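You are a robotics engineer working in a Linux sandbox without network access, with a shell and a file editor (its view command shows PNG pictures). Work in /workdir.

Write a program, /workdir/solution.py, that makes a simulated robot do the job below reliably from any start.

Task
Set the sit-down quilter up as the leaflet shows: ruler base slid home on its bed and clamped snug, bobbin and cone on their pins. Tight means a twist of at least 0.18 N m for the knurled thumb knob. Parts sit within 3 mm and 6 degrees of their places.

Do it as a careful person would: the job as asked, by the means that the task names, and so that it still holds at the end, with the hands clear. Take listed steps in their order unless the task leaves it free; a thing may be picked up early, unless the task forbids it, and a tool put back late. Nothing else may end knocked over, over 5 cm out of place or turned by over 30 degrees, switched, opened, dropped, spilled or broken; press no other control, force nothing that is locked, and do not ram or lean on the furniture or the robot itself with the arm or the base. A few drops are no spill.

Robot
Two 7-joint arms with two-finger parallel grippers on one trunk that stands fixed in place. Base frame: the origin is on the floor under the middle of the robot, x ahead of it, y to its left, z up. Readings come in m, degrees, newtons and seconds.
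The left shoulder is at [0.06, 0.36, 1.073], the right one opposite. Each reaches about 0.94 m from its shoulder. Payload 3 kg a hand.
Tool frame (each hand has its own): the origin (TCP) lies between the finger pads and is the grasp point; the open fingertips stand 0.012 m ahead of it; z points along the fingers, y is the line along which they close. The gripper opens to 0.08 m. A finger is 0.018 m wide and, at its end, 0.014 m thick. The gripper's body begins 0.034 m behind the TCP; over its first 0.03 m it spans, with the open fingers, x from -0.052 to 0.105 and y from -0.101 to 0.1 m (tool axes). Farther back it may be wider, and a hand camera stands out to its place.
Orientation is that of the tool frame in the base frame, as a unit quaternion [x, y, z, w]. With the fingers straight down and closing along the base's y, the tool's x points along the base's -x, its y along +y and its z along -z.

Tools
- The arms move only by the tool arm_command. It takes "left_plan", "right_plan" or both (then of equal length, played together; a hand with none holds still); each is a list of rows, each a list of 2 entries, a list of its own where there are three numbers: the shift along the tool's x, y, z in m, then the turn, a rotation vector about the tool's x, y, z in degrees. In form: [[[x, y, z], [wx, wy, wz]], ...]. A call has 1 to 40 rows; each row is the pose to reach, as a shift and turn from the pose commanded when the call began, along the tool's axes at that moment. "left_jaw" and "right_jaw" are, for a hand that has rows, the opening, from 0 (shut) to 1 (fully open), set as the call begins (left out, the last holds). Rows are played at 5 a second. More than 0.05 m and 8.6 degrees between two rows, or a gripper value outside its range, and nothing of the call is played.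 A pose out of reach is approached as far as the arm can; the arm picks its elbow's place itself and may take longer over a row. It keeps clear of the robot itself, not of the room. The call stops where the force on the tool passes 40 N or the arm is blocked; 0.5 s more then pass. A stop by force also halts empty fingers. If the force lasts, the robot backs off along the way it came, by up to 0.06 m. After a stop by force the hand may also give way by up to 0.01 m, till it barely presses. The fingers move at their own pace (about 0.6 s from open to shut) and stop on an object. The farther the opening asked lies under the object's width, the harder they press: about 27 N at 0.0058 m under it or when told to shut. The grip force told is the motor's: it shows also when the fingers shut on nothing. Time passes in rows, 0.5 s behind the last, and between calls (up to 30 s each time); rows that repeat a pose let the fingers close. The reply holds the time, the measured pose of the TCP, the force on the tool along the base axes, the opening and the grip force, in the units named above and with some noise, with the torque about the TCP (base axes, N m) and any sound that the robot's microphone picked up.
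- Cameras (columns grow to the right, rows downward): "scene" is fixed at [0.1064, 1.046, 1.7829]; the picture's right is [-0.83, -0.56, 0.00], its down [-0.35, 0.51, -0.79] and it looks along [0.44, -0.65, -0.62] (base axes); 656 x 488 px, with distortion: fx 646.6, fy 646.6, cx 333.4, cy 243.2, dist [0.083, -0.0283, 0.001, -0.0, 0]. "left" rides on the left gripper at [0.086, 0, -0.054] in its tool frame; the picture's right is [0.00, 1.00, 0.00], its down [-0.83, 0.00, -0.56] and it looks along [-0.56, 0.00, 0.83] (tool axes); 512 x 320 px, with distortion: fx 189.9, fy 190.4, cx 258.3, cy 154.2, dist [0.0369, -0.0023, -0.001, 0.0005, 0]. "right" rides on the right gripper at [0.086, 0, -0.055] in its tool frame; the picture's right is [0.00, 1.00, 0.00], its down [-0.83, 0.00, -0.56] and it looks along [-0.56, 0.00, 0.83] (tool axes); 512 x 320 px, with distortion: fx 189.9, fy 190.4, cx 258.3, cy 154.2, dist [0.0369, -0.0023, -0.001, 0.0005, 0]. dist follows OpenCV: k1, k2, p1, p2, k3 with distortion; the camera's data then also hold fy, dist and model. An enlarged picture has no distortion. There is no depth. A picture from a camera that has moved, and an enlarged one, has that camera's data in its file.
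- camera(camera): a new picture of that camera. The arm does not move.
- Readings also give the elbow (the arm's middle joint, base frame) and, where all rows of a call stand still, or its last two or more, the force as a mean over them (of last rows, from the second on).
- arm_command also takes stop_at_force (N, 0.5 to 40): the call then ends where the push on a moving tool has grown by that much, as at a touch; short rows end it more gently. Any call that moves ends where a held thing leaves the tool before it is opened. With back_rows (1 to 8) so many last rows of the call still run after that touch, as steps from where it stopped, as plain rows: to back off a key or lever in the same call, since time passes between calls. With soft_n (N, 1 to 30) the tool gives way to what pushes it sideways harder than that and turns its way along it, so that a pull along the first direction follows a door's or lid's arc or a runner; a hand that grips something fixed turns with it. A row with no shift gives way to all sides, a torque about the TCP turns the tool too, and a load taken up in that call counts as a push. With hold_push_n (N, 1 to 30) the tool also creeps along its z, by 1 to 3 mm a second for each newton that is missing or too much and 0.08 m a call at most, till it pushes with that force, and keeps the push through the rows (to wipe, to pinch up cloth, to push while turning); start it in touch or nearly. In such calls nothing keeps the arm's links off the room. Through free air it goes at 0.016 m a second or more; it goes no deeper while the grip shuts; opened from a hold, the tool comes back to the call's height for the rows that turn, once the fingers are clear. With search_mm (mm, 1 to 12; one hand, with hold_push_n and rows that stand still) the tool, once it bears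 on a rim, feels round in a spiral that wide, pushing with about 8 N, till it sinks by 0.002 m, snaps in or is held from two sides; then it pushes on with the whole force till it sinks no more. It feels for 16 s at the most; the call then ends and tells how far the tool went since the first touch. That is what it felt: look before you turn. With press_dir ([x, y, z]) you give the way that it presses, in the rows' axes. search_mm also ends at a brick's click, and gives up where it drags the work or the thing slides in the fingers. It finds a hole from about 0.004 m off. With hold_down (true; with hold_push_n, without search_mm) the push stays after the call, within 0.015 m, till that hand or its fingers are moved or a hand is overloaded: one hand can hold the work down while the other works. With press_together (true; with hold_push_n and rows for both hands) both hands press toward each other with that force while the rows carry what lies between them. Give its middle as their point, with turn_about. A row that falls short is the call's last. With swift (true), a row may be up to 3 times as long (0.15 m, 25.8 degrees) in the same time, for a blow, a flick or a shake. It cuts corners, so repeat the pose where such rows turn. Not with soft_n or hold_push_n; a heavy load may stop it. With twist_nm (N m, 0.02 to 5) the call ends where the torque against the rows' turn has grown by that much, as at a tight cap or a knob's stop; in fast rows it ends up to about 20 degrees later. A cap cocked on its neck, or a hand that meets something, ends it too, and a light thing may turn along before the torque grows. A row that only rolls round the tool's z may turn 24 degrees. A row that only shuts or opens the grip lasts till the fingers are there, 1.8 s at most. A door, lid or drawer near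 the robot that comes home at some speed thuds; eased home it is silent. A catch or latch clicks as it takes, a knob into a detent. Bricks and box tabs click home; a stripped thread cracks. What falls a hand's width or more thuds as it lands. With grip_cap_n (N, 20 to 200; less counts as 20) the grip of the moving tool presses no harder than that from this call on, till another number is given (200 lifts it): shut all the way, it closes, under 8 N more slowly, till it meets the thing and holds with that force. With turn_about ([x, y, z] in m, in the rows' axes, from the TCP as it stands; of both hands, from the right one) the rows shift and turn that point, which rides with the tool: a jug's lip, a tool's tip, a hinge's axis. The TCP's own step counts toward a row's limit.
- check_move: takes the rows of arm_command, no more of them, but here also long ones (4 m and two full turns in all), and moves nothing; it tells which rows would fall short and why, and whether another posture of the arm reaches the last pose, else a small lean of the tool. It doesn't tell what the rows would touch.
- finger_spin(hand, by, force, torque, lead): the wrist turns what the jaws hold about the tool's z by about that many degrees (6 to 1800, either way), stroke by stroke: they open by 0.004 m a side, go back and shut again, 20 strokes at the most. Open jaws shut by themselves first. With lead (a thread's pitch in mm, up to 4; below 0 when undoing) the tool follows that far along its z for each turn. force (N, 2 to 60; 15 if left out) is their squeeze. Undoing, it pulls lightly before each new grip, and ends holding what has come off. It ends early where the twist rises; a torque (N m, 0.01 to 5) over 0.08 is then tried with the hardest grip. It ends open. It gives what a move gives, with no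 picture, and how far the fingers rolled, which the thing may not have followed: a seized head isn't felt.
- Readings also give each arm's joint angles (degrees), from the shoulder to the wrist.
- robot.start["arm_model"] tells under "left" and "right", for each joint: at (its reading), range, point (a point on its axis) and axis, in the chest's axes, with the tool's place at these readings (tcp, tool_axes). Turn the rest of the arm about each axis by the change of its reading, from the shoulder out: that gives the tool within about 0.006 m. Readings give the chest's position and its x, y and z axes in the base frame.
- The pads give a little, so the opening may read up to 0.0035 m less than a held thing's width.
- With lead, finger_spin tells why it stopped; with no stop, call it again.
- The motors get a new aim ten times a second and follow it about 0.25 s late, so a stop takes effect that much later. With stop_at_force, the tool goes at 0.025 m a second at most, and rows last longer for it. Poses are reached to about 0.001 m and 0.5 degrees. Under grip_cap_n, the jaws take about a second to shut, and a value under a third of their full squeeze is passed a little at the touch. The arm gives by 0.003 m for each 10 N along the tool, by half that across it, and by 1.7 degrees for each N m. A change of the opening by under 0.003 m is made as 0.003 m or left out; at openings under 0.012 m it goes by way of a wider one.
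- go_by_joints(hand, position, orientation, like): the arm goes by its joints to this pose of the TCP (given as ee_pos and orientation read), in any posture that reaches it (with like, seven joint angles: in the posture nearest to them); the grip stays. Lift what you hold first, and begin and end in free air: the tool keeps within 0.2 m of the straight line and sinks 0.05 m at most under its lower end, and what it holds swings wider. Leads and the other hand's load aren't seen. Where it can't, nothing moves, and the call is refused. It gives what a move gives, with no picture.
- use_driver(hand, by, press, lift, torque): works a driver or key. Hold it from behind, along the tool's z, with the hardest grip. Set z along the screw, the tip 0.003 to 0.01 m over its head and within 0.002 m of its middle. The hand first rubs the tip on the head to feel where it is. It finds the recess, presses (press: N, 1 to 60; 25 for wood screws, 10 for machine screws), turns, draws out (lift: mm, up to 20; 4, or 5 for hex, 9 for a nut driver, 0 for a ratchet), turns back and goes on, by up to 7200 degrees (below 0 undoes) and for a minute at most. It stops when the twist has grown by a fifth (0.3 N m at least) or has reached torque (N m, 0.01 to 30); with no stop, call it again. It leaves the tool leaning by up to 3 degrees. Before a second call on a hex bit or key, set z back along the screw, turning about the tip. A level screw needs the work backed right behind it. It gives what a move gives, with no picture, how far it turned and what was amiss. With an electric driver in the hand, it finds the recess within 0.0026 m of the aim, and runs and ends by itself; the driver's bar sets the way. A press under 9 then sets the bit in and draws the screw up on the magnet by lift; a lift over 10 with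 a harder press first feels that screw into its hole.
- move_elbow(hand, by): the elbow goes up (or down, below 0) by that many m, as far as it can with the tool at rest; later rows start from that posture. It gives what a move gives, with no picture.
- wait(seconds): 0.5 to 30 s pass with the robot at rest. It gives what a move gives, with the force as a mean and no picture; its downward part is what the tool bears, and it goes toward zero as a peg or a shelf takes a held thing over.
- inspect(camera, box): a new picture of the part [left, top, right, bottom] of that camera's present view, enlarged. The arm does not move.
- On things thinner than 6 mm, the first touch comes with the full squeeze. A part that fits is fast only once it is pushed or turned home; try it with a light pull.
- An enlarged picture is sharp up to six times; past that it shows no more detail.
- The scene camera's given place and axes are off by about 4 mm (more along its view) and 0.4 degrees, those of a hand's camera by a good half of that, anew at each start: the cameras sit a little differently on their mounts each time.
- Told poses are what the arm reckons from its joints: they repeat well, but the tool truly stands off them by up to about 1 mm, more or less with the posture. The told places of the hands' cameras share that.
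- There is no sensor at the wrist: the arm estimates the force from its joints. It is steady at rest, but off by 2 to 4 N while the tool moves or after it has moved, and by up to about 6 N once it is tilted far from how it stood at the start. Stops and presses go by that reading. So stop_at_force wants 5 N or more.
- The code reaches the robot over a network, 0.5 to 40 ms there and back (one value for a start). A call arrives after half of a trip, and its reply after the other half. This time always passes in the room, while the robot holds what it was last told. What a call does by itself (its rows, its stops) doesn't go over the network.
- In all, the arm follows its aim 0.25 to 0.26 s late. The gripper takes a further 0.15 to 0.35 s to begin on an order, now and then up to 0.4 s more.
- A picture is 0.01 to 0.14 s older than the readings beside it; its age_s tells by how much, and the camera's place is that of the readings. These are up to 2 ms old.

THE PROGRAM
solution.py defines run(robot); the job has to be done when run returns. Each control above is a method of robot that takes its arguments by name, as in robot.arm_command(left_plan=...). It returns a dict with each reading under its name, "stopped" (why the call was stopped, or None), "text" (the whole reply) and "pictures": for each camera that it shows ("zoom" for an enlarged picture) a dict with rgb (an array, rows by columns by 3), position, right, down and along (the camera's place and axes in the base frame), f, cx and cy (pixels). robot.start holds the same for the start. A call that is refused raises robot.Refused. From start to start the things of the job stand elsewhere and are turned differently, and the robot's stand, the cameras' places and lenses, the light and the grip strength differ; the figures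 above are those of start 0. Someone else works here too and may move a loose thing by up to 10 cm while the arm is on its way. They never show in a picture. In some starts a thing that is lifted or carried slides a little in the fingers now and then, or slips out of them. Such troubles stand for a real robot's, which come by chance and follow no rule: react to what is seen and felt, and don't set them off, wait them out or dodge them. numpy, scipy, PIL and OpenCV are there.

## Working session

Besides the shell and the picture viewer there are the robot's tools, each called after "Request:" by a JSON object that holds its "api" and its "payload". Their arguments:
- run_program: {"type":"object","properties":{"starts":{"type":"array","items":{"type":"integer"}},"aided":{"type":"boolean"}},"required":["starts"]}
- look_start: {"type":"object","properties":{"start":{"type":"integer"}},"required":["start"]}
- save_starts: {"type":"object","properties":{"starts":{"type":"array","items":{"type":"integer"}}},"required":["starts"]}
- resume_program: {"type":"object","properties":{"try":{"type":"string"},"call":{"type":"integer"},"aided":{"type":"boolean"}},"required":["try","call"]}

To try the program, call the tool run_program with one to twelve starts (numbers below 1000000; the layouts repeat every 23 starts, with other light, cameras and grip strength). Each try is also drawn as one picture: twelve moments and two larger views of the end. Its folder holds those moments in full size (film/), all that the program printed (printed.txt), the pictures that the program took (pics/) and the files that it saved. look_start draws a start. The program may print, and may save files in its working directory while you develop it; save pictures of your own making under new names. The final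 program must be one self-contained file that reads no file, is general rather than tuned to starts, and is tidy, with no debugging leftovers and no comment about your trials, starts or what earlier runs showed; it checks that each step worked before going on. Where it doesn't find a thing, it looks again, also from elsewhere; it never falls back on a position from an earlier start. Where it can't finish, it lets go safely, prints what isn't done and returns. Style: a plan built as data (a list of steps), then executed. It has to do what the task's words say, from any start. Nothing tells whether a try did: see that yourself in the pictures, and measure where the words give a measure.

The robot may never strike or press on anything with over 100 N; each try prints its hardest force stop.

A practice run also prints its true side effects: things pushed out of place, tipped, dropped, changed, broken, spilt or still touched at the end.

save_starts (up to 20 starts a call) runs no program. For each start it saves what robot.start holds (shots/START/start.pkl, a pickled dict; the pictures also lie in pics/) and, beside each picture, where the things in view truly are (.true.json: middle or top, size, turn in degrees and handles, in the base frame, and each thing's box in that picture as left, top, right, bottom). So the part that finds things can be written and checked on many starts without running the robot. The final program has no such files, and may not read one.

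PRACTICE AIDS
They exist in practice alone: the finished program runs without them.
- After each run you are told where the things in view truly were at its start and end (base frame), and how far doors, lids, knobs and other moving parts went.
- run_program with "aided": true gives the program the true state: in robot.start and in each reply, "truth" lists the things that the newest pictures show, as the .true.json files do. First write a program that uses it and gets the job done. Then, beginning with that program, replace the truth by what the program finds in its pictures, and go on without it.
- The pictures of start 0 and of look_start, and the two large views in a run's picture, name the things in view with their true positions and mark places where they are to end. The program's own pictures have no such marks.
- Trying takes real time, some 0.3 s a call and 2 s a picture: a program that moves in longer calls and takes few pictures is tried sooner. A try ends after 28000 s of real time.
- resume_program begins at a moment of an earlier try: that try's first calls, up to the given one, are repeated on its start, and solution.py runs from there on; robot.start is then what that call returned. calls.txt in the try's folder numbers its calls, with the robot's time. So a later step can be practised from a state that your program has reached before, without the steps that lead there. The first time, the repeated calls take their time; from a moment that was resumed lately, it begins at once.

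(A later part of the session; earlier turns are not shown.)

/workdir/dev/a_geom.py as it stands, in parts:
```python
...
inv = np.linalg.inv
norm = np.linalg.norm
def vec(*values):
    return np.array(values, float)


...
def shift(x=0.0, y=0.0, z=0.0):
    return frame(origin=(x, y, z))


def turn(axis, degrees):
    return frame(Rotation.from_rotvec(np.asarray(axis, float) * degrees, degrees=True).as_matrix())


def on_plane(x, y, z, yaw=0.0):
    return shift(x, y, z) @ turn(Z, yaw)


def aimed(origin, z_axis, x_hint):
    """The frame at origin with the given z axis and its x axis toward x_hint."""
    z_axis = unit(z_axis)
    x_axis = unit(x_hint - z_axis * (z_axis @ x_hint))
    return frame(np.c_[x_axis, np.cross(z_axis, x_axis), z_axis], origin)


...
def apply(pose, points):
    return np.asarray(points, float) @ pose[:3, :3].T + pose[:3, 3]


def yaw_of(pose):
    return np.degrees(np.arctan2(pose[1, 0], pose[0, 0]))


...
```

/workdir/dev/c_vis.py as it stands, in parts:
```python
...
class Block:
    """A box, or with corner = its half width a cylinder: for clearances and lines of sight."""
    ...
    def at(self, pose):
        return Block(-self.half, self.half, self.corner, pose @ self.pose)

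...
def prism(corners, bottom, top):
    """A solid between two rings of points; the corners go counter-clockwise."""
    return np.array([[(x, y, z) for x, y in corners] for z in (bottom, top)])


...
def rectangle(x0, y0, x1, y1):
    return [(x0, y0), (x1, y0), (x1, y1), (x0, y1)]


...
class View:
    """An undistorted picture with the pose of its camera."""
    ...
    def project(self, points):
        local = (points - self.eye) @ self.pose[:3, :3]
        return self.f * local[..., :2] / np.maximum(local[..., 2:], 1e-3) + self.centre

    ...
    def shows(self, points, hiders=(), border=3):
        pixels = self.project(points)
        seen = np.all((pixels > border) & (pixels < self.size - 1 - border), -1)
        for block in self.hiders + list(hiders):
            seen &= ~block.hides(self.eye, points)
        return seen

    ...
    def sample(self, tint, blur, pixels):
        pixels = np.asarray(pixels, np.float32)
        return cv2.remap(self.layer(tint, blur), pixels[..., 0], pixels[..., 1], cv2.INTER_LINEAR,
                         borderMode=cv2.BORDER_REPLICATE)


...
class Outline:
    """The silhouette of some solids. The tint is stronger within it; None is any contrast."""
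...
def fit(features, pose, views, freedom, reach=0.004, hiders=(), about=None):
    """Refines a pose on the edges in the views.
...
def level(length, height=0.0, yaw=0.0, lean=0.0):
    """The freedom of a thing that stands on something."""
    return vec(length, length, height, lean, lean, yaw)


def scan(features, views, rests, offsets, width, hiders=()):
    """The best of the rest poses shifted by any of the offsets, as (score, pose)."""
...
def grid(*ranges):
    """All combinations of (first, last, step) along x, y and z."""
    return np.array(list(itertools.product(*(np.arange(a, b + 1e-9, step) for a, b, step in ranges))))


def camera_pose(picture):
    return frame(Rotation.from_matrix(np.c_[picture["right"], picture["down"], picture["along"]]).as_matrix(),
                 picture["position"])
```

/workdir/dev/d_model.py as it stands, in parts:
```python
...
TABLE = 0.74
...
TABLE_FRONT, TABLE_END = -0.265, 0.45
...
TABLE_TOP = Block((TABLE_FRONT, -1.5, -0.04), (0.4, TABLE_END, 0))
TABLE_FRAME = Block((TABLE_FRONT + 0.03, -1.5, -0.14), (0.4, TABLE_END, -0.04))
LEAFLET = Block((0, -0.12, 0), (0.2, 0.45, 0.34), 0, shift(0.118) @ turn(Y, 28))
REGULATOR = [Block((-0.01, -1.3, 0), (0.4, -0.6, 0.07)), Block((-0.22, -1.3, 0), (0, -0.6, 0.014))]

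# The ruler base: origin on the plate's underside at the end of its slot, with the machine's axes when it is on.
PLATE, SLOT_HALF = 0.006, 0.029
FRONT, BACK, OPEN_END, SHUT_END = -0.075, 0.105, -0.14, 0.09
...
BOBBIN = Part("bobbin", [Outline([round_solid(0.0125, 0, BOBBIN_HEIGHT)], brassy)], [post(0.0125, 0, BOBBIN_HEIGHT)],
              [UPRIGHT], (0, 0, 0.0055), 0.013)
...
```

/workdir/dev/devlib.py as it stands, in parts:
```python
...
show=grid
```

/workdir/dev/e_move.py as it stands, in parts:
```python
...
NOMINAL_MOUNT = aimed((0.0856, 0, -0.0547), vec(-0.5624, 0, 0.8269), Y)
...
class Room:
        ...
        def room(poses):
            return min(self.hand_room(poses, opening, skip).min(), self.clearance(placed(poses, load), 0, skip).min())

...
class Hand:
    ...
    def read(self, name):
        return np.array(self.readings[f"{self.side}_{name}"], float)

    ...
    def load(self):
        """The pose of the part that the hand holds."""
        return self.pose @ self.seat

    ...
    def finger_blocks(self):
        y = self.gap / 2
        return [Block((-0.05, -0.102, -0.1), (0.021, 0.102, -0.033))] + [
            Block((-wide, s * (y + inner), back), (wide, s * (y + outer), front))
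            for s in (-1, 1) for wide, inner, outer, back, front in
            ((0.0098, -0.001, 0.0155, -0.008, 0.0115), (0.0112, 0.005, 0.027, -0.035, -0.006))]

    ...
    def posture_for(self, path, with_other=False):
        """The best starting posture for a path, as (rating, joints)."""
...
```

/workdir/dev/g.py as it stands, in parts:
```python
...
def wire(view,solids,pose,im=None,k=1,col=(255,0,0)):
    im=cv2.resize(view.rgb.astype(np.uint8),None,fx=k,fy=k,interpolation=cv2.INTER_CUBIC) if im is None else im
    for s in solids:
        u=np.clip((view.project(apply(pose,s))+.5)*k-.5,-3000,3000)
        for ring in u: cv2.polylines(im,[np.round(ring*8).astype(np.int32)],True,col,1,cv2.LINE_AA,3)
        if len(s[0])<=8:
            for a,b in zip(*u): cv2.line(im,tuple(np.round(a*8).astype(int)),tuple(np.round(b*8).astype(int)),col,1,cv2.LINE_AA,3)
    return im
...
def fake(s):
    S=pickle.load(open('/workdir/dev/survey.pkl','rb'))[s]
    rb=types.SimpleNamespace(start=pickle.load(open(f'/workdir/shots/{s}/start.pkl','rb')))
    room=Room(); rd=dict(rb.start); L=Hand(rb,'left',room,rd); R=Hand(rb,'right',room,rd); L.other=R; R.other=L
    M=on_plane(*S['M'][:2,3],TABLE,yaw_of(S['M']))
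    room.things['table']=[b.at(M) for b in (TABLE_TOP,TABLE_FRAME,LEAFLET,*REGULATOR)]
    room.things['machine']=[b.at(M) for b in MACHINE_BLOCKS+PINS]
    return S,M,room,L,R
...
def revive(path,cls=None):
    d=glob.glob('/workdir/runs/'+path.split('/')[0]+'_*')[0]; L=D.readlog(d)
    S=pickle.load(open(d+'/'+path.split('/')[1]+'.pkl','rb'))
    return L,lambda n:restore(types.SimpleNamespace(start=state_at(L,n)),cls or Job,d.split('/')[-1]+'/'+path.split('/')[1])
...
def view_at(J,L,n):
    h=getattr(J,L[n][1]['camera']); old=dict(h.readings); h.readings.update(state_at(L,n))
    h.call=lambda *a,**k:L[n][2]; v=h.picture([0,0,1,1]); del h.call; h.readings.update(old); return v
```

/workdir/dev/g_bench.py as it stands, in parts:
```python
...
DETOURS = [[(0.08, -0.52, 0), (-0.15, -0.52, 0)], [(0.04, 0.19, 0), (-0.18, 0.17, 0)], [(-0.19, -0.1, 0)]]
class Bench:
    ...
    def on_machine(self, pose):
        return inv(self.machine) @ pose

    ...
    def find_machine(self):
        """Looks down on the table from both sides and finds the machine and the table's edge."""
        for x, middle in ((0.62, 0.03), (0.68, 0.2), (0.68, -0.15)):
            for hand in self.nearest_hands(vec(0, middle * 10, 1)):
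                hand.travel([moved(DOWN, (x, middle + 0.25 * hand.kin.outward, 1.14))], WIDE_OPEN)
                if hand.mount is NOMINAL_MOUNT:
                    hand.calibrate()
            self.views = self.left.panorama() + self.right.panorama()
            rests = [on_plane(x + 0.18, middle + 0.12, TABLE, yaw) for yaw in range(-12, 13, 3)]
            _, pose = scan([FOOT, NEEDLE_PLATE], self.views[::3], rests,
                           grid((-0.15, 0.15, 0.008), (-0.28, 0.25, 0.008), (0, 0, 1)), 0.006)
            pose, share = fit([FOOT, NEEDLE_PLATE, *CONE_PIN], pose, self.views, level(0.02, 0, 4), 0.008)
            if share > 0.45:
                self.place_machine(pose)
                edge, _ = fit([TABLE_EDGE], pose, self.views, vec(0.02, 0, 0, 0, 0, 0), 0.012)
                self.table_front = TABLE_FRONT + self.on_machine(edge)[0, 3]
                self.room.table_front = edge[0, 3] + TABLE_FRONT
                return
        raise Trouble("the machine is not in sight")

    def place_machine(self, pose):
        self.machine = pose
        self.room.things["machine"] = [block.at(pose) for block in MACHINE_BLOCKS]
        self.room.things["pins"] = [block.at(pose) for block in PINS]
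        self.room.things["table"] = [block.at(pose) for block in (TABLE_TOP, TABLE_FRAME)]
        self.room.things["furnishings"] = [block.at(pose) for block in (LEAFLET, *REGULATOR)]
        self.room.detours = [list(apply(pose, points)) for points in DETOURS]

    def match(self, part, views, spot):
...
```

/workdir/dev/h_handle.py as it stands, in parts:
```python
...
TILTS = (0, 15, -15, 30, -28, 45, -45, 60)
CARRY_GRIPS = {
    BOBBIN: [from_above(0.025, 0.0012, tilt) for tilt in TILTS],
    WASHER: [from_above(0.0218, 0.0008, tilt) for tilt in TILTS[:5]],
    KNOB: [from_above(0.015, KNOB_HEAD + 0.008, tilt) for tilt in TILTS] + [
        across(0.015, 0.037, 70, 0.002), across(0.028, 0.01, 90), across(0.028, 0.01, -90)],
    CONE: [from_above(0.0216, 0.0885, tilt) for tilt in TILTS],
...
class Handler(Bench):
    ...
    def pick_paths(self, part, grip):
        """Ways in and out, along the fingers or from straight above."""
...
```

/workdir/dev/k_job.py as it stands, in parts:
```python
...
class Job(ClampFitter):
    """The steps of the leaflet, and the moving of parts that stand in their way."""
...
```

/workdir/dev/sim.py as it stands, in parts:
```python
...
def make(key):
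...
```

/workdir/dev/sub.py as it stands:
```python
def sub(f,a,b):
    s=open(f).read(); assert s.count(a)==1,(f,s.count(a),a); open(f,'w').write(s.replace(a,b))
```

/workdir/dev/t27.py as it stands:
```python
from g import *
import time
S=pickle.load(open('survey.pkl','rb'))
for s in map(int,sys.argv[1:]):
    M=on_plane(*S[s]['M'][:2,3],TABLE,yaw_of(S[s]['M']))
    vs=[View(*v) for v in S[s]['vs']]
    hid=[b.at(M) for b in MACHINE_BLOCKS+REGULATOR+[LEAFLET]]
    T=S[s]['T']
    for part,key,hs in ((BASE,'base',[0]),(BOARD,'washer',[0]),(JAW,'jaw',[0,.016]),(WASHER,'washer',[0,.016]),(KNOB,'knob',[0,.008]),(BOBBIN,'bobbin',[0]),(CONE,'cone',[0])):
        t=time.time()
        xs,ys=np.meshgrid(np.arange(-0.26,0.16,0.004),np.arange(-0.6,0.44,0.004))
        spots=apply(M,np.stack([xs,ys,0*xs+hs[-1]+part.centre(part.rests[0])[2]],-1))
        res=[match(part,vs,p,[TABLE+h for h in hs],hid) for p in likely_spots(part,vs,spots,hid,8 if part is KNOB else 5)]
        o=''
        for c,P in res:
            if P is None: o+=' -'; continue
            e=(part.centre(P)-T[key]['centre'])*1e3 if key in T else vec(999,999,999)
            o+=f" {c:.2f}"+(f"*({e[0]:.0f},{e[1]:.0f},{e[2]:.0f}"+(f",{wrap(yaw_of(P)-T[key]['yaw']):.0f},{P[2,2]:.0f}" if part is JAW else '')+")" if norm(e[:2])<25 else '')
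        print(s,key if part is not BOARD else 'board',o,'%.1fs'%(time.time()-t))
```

View /workdir/runs/036_start0/film.png

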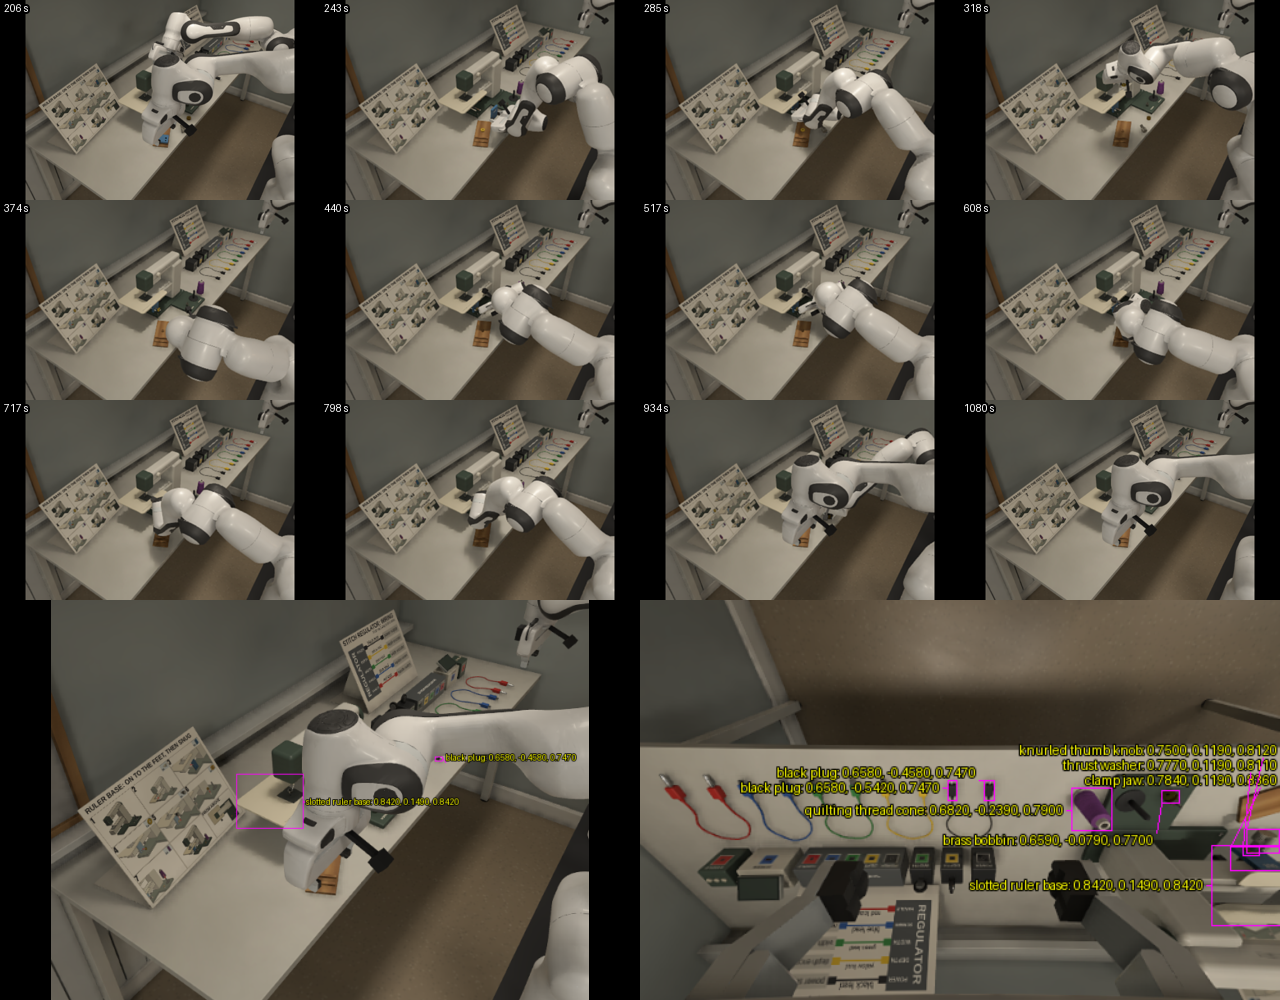

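```bash
cd /workdir/dev; export OMP_NUM_THREADS=1; cat > t41.py <<'P'
exec(open('/workdir/dev/g.py').read())
L,rv=revive('036/step8'); J=rv(352)
ins=[i for i,l in enumerate(L) if l[0]=='inspect' and i>355]; print(ins[:22])
V=[view_at(J,L,i) for i in ins[:22]]
c=vec(0.659,-0.079,0.77)
W=[v for v in V[9:] if v.shows(c)]
ims=[v.rgb.astype(np.uint8) for v in V[1:5]]
for v in sorted(W,key=lambda v:-v.f/norm(v.eye-c))[:2]: ims.append(v.rgb.astype(np.uint8))
D.show(ims,3)
P
python3 t41.py
```

```text
[360, 362, 366, 371, 373, 390, 392, 396, 401, 406, 407, 408, 409, 410, 411, 412, 413, 420, 421, 422, 423, 424]
```

View /workdir/pics/a.png

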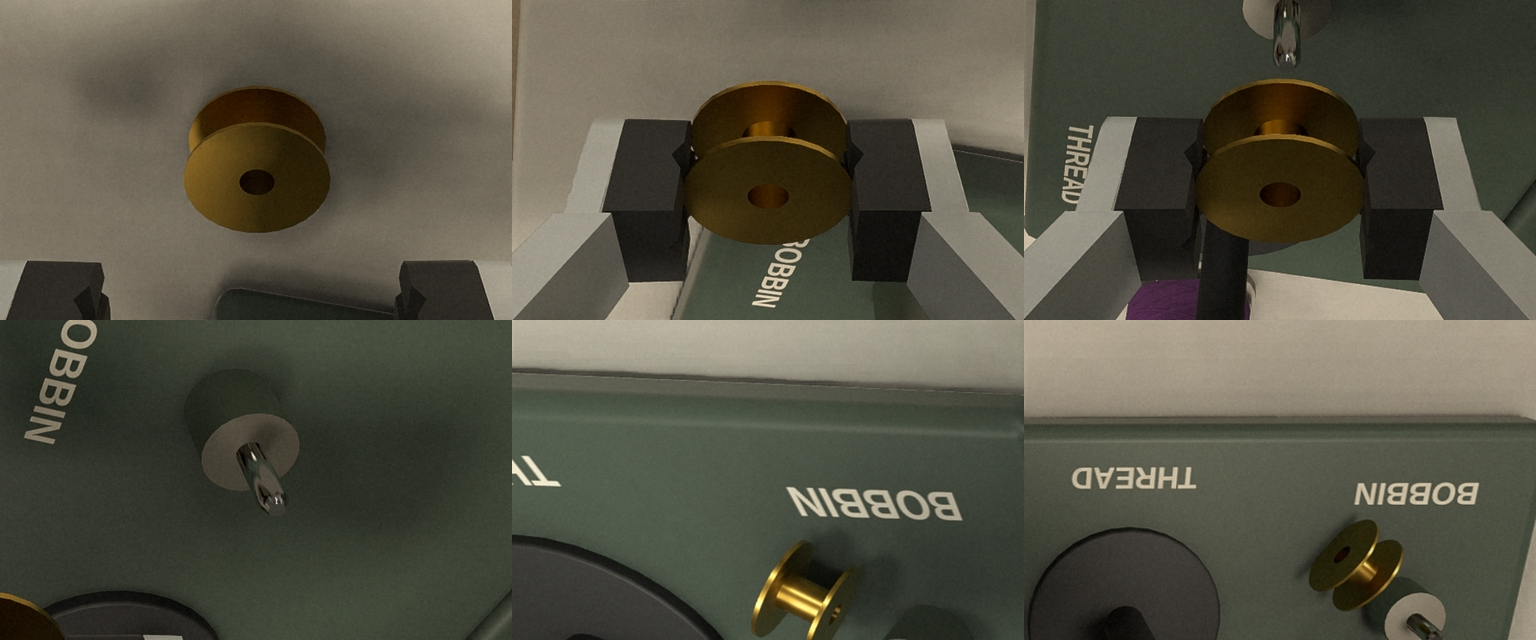

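```bash
cd /workdir/dev; export OMP_NUM_THREADS=1; python3 - <<'P'
import pickle,devlib as D,cv2,json,glob,numpy as np
ims=[]
for s in (3,10,11):
    r=pickle.load(open(f'/workdir/shots/{s}/start.pkl','rb')); ims.append(r['pictures']['scene']['rgb'])
S=pickle.load(open('survey.pkl','rb'))
for s in range(12): print(s,{k:(np.round((np.array(v['centre'][:2])-S[s]['M'][:2,3])*1000).astype(int).tolist(),v['yaw']) for k,v in S[s]['T'].items() if k not in('washer','knob')})
D.show(ims,3)
P
```

```text
0 {'base': ([-72, 285], 82.0), 'jaw': ([-182, 49], -62.0), 'bobbin': ([-213, -188], -83.0), 'cone': ([-149, -445], 164.0)}
1 {'base': ([-24, 234], 94.0), 'jaw': ([-118, 31], -112.0), 'bobbin': ([-228, -199], 14.0), 'cone': ([-134, -458], 140.0), 'board': ([-139, -20], -112.0)}
2 {'base': ([-81, 267], 108.0), 'jaw': ([-163, -43], -92.0), 'bobbin': ([-57, 93], 143.0), 'cone': ([30, -557], 24.0)}
3 {'base': ([-17, 289], 86.0), 'jaw': ([-175, 54], -72.0), 'bobbin': ([73, -54], 144.0), 'cone': ([-165, -186], -76.0)}
4 {'base': ([-85, 268], 75.0), 'jaw': ([-97, 11], -96.0), 'bobbin': ([-48, 98], -132.0), 'cone': ([-198, -496], 124.0)}
5 {'base': ([-78, 276], 121.0), 'jaw': ([-155, 13], -108.0), 'bobbin': ([-187, -188], -121.0), 'cone': ([58, -461], 61.0)}
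6 {'base': ([-34, 252], 68.0), 'jaw': ([-126, 10], -91.0), 'bobbin': ([-76, -183], -74.0), 'cone': ([12, -493], 44.0)}
7 {'base': ([-59, 241], 87.0), 'jaw': ([-198, 12], -90.0), 'bobbin': ([-77, -58], 52.0), 'cone': ([-184, -198], -127.0)}
8 {'base': ([-41, 266], 98.0), 'jaw': ([-145, 1], -113.0), 'bobbin': ([-94, -206], -37.0), 'cone': ([-94, -516], -38.0)}
9 {'base': ([-109, 239], 89.0), 'jaw': ([-188, 56], -90.0), 'bobbin': ([-97, -110], 2.0), 'cone': ([-162, -146], 21.0)}
10 {'base': ([-108, 260], 116.0), 'jaw': ([-115, 58], -88.0), 'bobbin': ([76, -377], -133.0), 'cone': ([-95, -197], 42.0)}
11 {'base': ([-14, 262], 110.0), 'jaw': ([-119, -18], -88.0), 'bobbin': ([98, 41], -59.0), 'cone': ([-41, -477], -1.0)}
```

View /workdir/pics/a.png

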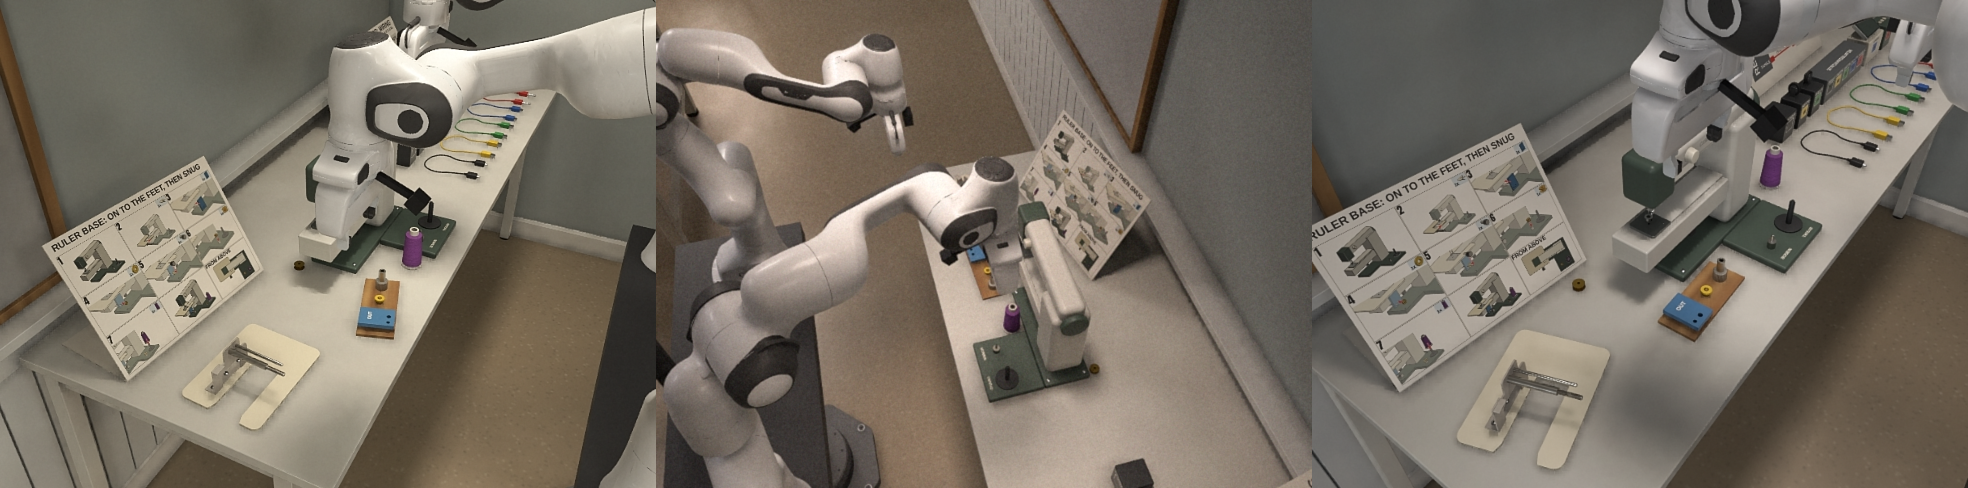

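```bash
cd /workdir/dev; export OMP_NUM_THREADS=1; cat > t40.py <<'P'
src=open('/workdir/dev/sim.py').read().split("if __name__")[0]; exec(src)
for key in sys.argv[1:]:
  R,J=make(key); print('layout',key)
  for nol in (0,1):
    if nol: J.room.things['furnishings']=J.room.things['furnishings'][1:]
    for t,g in zip(TILTS,CARRY_GRIPS[BOBBIN]):
        P=J.pick_paths(BOBBIN,g)
        res=[(round(min(h.posture_for(p)[0],1)-c,2),round(c,2),h.side[0],np.round(p[1][:3,2],2).tolist(),np.round(p[1][:3,0],2).tolist()) for c,p in P for h in J.hands if h.posture_for(p)[0]>0]
        print(' noleaflet' if nol else ' ',t,len(P),len(res),sorted(res)[-1:] )
P
python3 t40.py 3 10 11 | cut -c1-160
```

```text
layout 3
  0 0 0 []
  15 0 0 []
  -15 0 0 []
  30 0 0 []
  -28 0 0 []
  45 0 0 []
  -45 0 0 []
  60 0 0 []
 noleaflet 0 0 0 []
 noleaflet 15 0 0 []
 noleaflet -15 0 0 []
 noleaflet 30 0 0 []
 noleaflet -28 8 0 []
 noleaflet 45 0 0 []
 noleaflet -45 0 0 []
 noleaflet 60 0 0 []
layout 10
  0 0 0 []
  15 0 0 []
  -15 0 0 []
  30 0 0 []
  -28 4 0 []
  45 0 0 []
  -45 0 0 []
  60 0 0 []
 noleaflet 0 0 0 []
 noleaflet 15 0 0 []
 noleaflet -15 0 0 []
 noleaflet 30 0 0 []
 noleaflet -28 4 0 []
 noleaflet 45 0 0 []
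 noleaflet -45 0 0 []
 noleaflet 60 0 0 []
layout 11
  0 0 0 []
  15 0 0 []
  -15 0 0 []
  30 0 0 []
  -28 0 0 []
  45 0 0 []
  -45 0 0 []
  60 0 0 []
 noleaflet 0 24 0 []
 noleaflet 15 12 0 []
 noleaflet -15 20 0 []
 noleaflet 30 21 1 [(np.float64(-0.11), np.float64(0.59), 'l', [0.25, -0.43, -0.87], [0.43, -0.75, 0.5])]
 noleaflet -28 21 1 [(np.float64(0.2), np.float64(0.72), 'l', [0.23, -0.41, -0.88], [-0.44, 0.76, -0.47])]
 noleaflet 45 24 4 [(np.float64(0.79), np.float64(0.21), 'l', [0.35, -0.61, -0.71], [0.35, -0.61, 0.71])]
 noleaflet -45 0 0 []
 noleaflet 60 0 0 []
```

```bash
cd /workdir; grep -l -i "leaflet" shots/*/*.json shots/*/*/*.json runs/*/pics/*.true.json 2>/dev/null | head; cd dev; export OMP_NUM_THREADS=1; python3 - <<'P'
exec(open('/workdir/dev/g.py').read())
S=pickle.load(open('survey.pkl','rb')); print(S[0].keys(), type(S[0][list(S[0])[-1]]))
ims=[]
for s in range(12):
    V=S[s]['views'] if 'views' in S[s] else S[s]['V']
    v=V[0]; 
    if not isinstance(v,View): v=View(*v) if isinstance(v,tuple) else v
    M=S[s]['M']
    ims.append(wire(v,[np.array([apply(LEAFLET.pose,[(-.1,-.285,-.17),(-.1,.285,-.17),(-.1,.285,.17),(-.1,-.285,.17)])]*2)],M))
D.show(ims,3)
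P
```

```text
dict_keys(['M', 'T', 'vs', 'B']) <class 'numpy.ndarray'>Traceback (most recent call last):
  File "<stdin>", line 5, in <module>
KeyError: 'V'
```

```bash
cd /workdir/dev; export OMP_NUM_THREADS=1; grep -n "vs" t27.py | head -5; python3 - <<'P'
exec(open('/workdir/dev/g.py').read())
S=pickle.load(open('survey.pkl','rb')); print(type(S[0]['vs'][0]), [type(x) for x in S[0]['vs'][0]] if isinstance(S[0]['vs'][0],tuple) else '')
P
```

```text
6:    vs=[View(*v) for v in S[s]['vs']]
13:        res=[match(part,vs,p,[TABLE+h for h in hs],hid) for p in likely_spots(part,vs,spots,hid,8 if part is KNOB else 5)]
<class 'tuple'> [<class 'dict'>, <class 'numpy.ndarray'>]
```

```bash
cd /workdir/dev; export OMP_NUM_THREADS=1; python3 - <<'P'
exec(open('/workdir/dev/g.py').read())
S=pickle.load(open('survey.pkl','rb'))
ims=[]
for s in range(12):
    v=View(*S[s]['vs'][0])
    M=S[s]['M']
    ims.append(wire(v,[np.array([apply(LEAFLET.pose,[(-.1,-.285,-.17),(-.1,.285,-.17),(-.1,.285,.17),(-.1,-.285,.17)])]*2)],M))
D.show(ims,3)
P
```

```text
(no output)
```

View /workdir/pics/a.png

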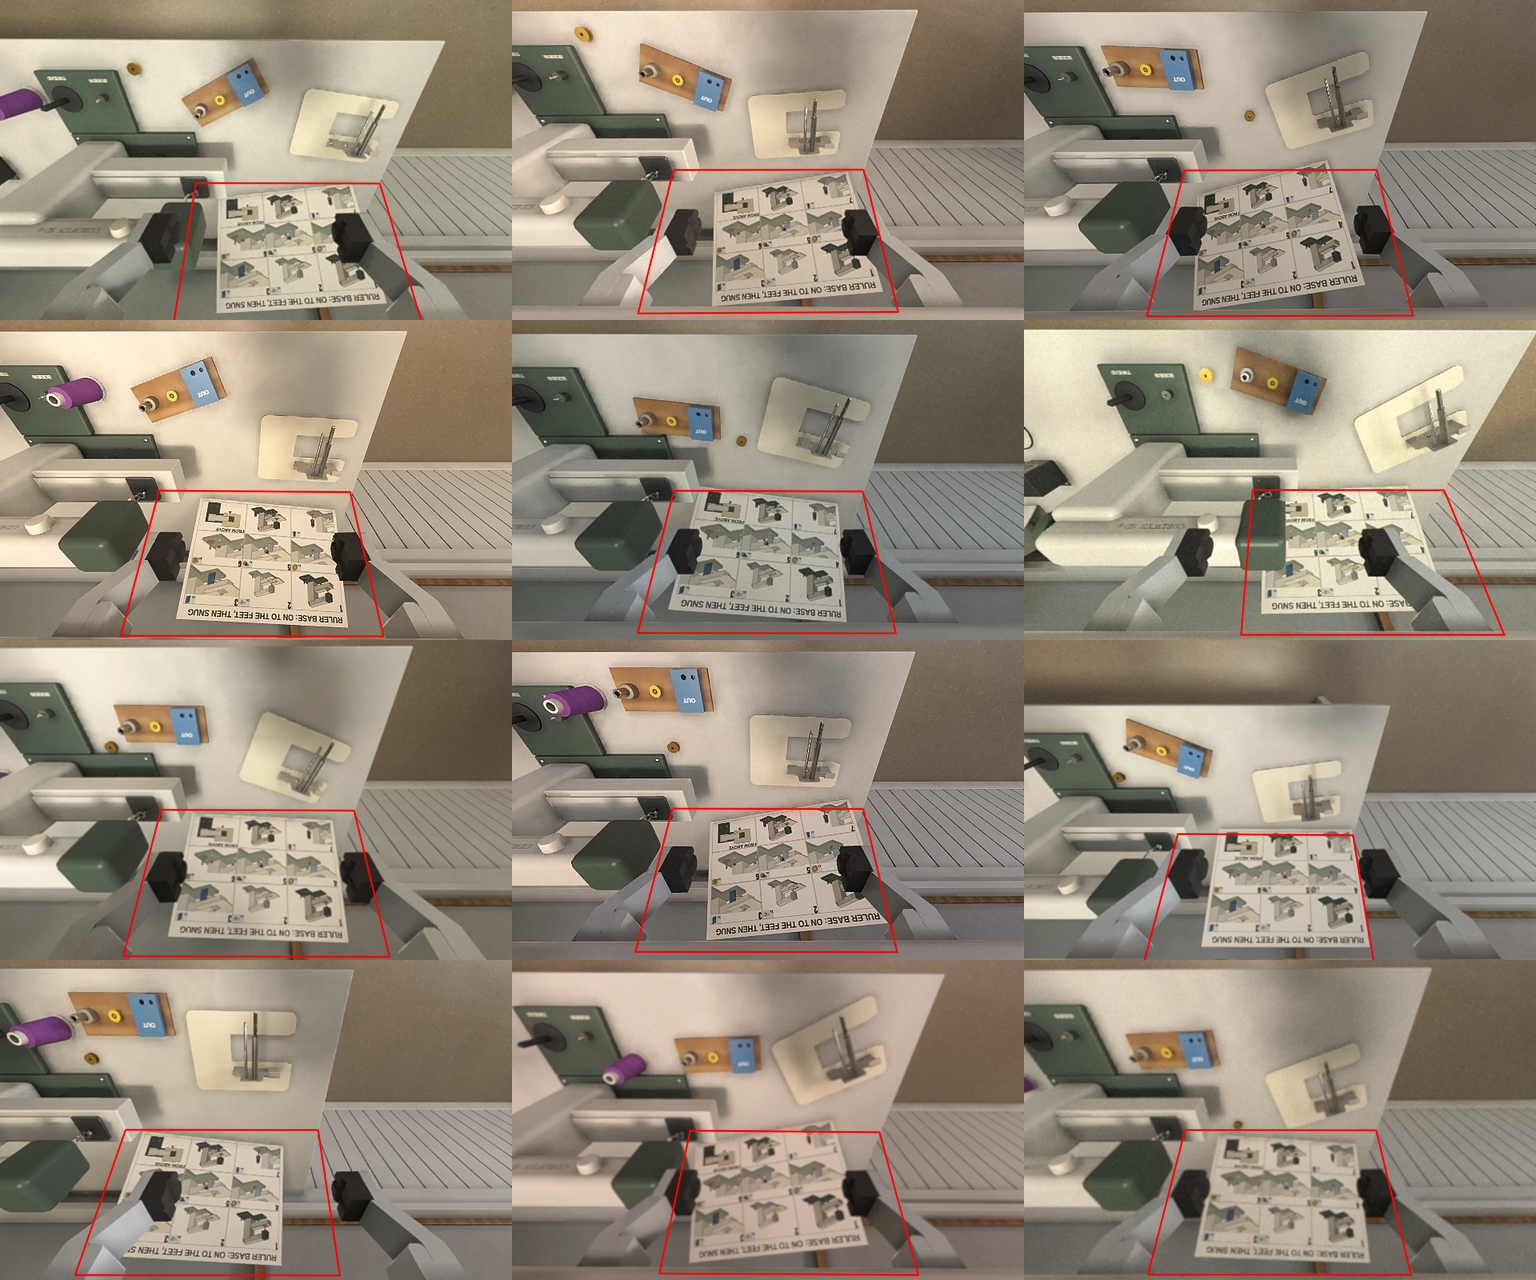

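```bash
cd /workdir/dev; export OMP_NUM_THREADS=1; cat > t42.py <<'P'
exec(open('/workdir/dev/g.py').read())
S=pickle.load(open('survey.pkl','rb'))
p=pickle.load(open('/workdir/shots/0/start.pkl','rb'))['pictures']['scene']
K=np.array([[p['f'],0,p['cx']],[0,p['f'],p['cy']],[0,0,1]])
und=lambda u:cv2.undistortPoints(np.array(u,float)[None],K,np.array([0.083,-0.0283,0.001,0,0]),P=K)[0]
sv=View(p,camera_pose(p)); c=und([(31,260),(173,155),(236,262),(124,377)])
v=View(*S[0]['vs'][0]); u=[(388,296),(217,309),(219,197),(355,185)]
def mk(q):
    P=on_plane(q[0],q[1],TABLE,q[2])@turn(Y,q[3]); return P,apply(P,[(0,q[4]/2,q[5]),(0,-q[4]/2,q[5]),(0,-q[4]/2,0),(0,q[4]/2,0)])
r=least_squares(lambda q:np.r_[(sv.project(mk(q)[1])-c).ravel(),(v.project(mk(q)[1])-u).ravel()],[.98,.37,8,28,.39,.3]); print(r.x,r.fun.round(1))
P,C=mk(r.x); ims=[]
for w in [View(*x) for x in S[0]['vs'][:3:2]]+[sv]:
    ys,zs=np.meshgrid(np.arange(.22,-.22,-.001),np.arange(.33,-.02,-.001))
    ims.append(w.sample(None,.7,w.project(apply(P,np.stack([0*ys,ys,zs],-1)))).astype(np.uint8))
D.show(ims,3)
P
python3 t42.py
```

```text
[ 1.3234  0.4517 38.6671  5.3253  0.2487  0.135 ] [-15.4  13.1  15.5 -53.1  34.5 -10.5   7.9  57.5 -48.8 -19.5  62.6 -13.4  56.3  62.3 -28.8  53.6]
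```

View /workdir/pics/a.png

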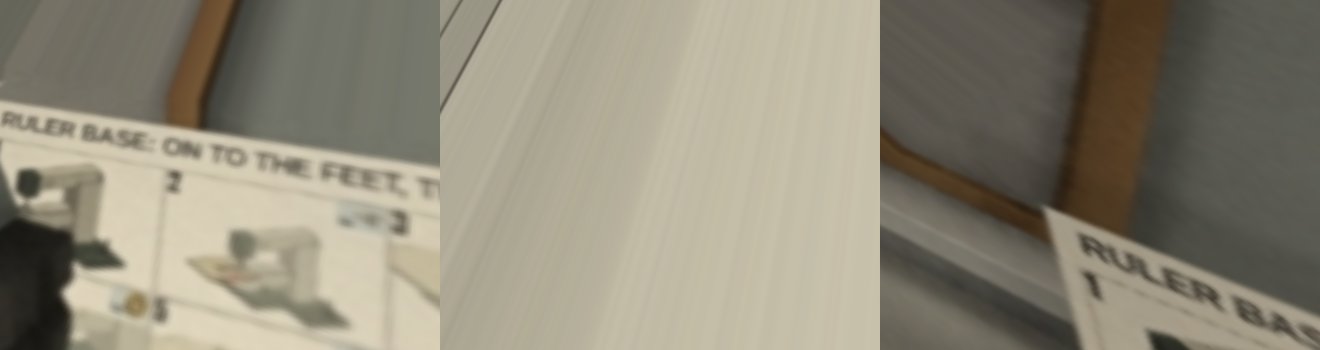

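```bash
cd /workdir/dev; export OMP_NUM_THREADS=1; sed -i 's/,P=K)\[0\]/,P=K).reshape(-1,2)/; s/\[:3:2\]/[:2]/' t42.py; python3 t42.py
```

```text
[ 0.9845  0.3589  8.5153 29.0417  0.423   0.2973] [ 1.   3.3 -0.1  3.3  0.1 -0.9 -1.6  4.1 -2.4  5.  -0.8  1.6 -0.3  0.8 -4.3 -1.3]
```

View /workdir/pics/a.png

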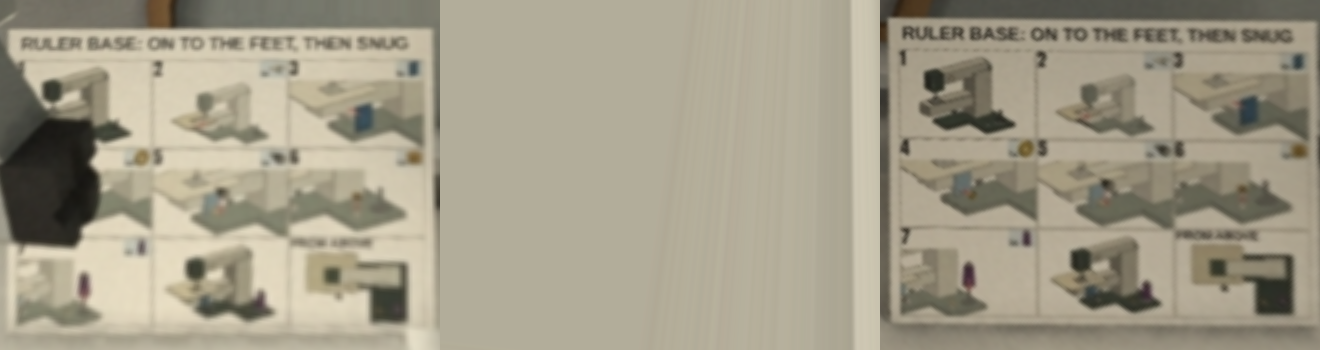

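```bash
cd /workdir/dev; export OMP_NUM_THREADS=1; python3 - <<'P'
from sub import sub
sub('d_model.py','''LEAFLET = Block((0, -0.12, 0), (0.2, 0.45, 0.34), 0, shift(0.118) @ turn(Y, 28))
''','')
sub('d_model.py','''
# The ruler base: origin''','''
# The leaflet: origin in the middle of its lower edge. Unless it is made out, all room that it may take is kept clear.
LEAFLET_FACE = turn(Y, 29) @ aimed((0, 0, 0), X, Y)
LEAFLET = Block((-0.212, 0, -0.003), (0.212, 0.302, 0.12), 0, LEAFLET_FACE)
LEAFLET_ROOM = Block((-0.29, 0, 0), (0.29, 0.34, 0.2), 0, shift(0.08, 0.16) @ LEAFLET_FACE)
LEAFLET_MARKS = [Outline([apply(LEAFLET_FACE, prism(rectangle(*patch), 0, 0.0001)) for patch in patches], tint)
                 for tint, patches in ((None, [(-0.211, 0, 0.211, 0.299)]), (dark, [
                     (-0.188, 0.28, 0.199, 0.293), (-0.188, 0.009, -0.153, 0.045), (-0.153, 0.199, -0.134, 0.227),
                     (0.013, 0.052, 0.035, 0.072), (-0.12, 0.047, -0.103, 0.064), (0.158, 0.23, 0.178, 0.25)]))]

# The ruler base: origin''')
sub('g_bench.py','''                self.room.table_front = edge[0, 3] + TABLE_FRONT
                return
''','''                self.room.table_front = edge[0, 3] + TABLE_FRONT
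                return self.find_leaflet()
''')
sub('g_bench.py','''        self.room.things["furnishings"] = [block.at(pose) for block in (LEAFLET, *REGULATOR)]
        self.room.detours = [list(apply(pose, points)) for points in DETOURS]
''','''        self.room.things["regulator"] = [block.at(pose) for block in REGULATOR]
        self.room.detours = [list(apply(pose, points)) for points in DETOURS]

    def find_leaflet(self):
        views, hiders = self.views[:1], self.hiders("leaflet")
        rests = [self.machine @ on_plane(0.15, 0.15, 0, yaw) for yaw in range(-24, 25, 2)]
        _, pose = scan(LEAFLET_MARKS, views, rests, grid((-0.07, 0.07, 0.006), (-0.1, 0.1, 0.006), (0, 0, 1)), 0.005, hiders)
        pose, share = fit(LEAFLET_MARKS, pose, views, level(0.01, 0, 3), 0.008, hiders)
        print("  leaflet", round(share, 2), self.on_machine(pose)[:2, 3], round(yaw_of(pose)))  # dev
        self.room.things["leaflet"] = [LEAFLET.at(pose) if share > 0.45 else LEAFLET_ROOM.at(self.machine)]
        return pose  # dev
''')
sub('g.py','(TABLE_TOP,TABLE_FRAME,LEAFLET,*REGULATOR)','(TABLE_TOP,TABLE_FRAME,*REGULATOR)')
P
cat > t43.py <<'P'
exec(open('/workdir/dev/g.py').read())
S=pickle.load(open('survey.pkl','rb')); ims=[]
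for s in range(12):
    J=Job(types.SimpleNamespace(start=pickle.load(open(f'/workdir/shots/{s}/start.pkl','rb'))))
    J.place_machine(S[s]['M']); v=View(*S[s]['vs'][0]); tool=v.pose@inv(NOMINAL_MOUNT); v.hiders=[b.at(tool) for b in J.left.finger_blocks()]
    J.views=[v]; P=J.find_leaflet(); S[s]['leaflet']=inv(S[s]['M'])@P
    ims.append(wire(v,[x for f in LEAFLET_MARKS for x in f.solids],P))
D.show(ims,3); pickle.dump(S,open('survey.pkl','wb'))
P
python3 t43.py
```

```text
  leaflet 0.88 [0.1509 0.1516] 8
  leaflet 0.91 [0.1696 0.198 ] 11
  leaflet 0.71 [0.1561 0.1013] 20
  leaflet 0.8 [0.1726 0.2088] -7
  leaflet 0.76 [0.1464 0.1708] -10
  leaflet 0.82 [0.1144 0.1236] 3
  leaflet 0.67 [0.1495 0.1835] -5
  leaflet 0.71 [0.1323 0.1915] 12
  leaflet 0.92 [0.0939 0.229 ] 0
  leaflet 0.67 [0.1592 0.1442] -9
  leaflet 0.7 [0.1354 0.0892] 14
  leaflet 0.72 [0.1575 0.1862] -5
```

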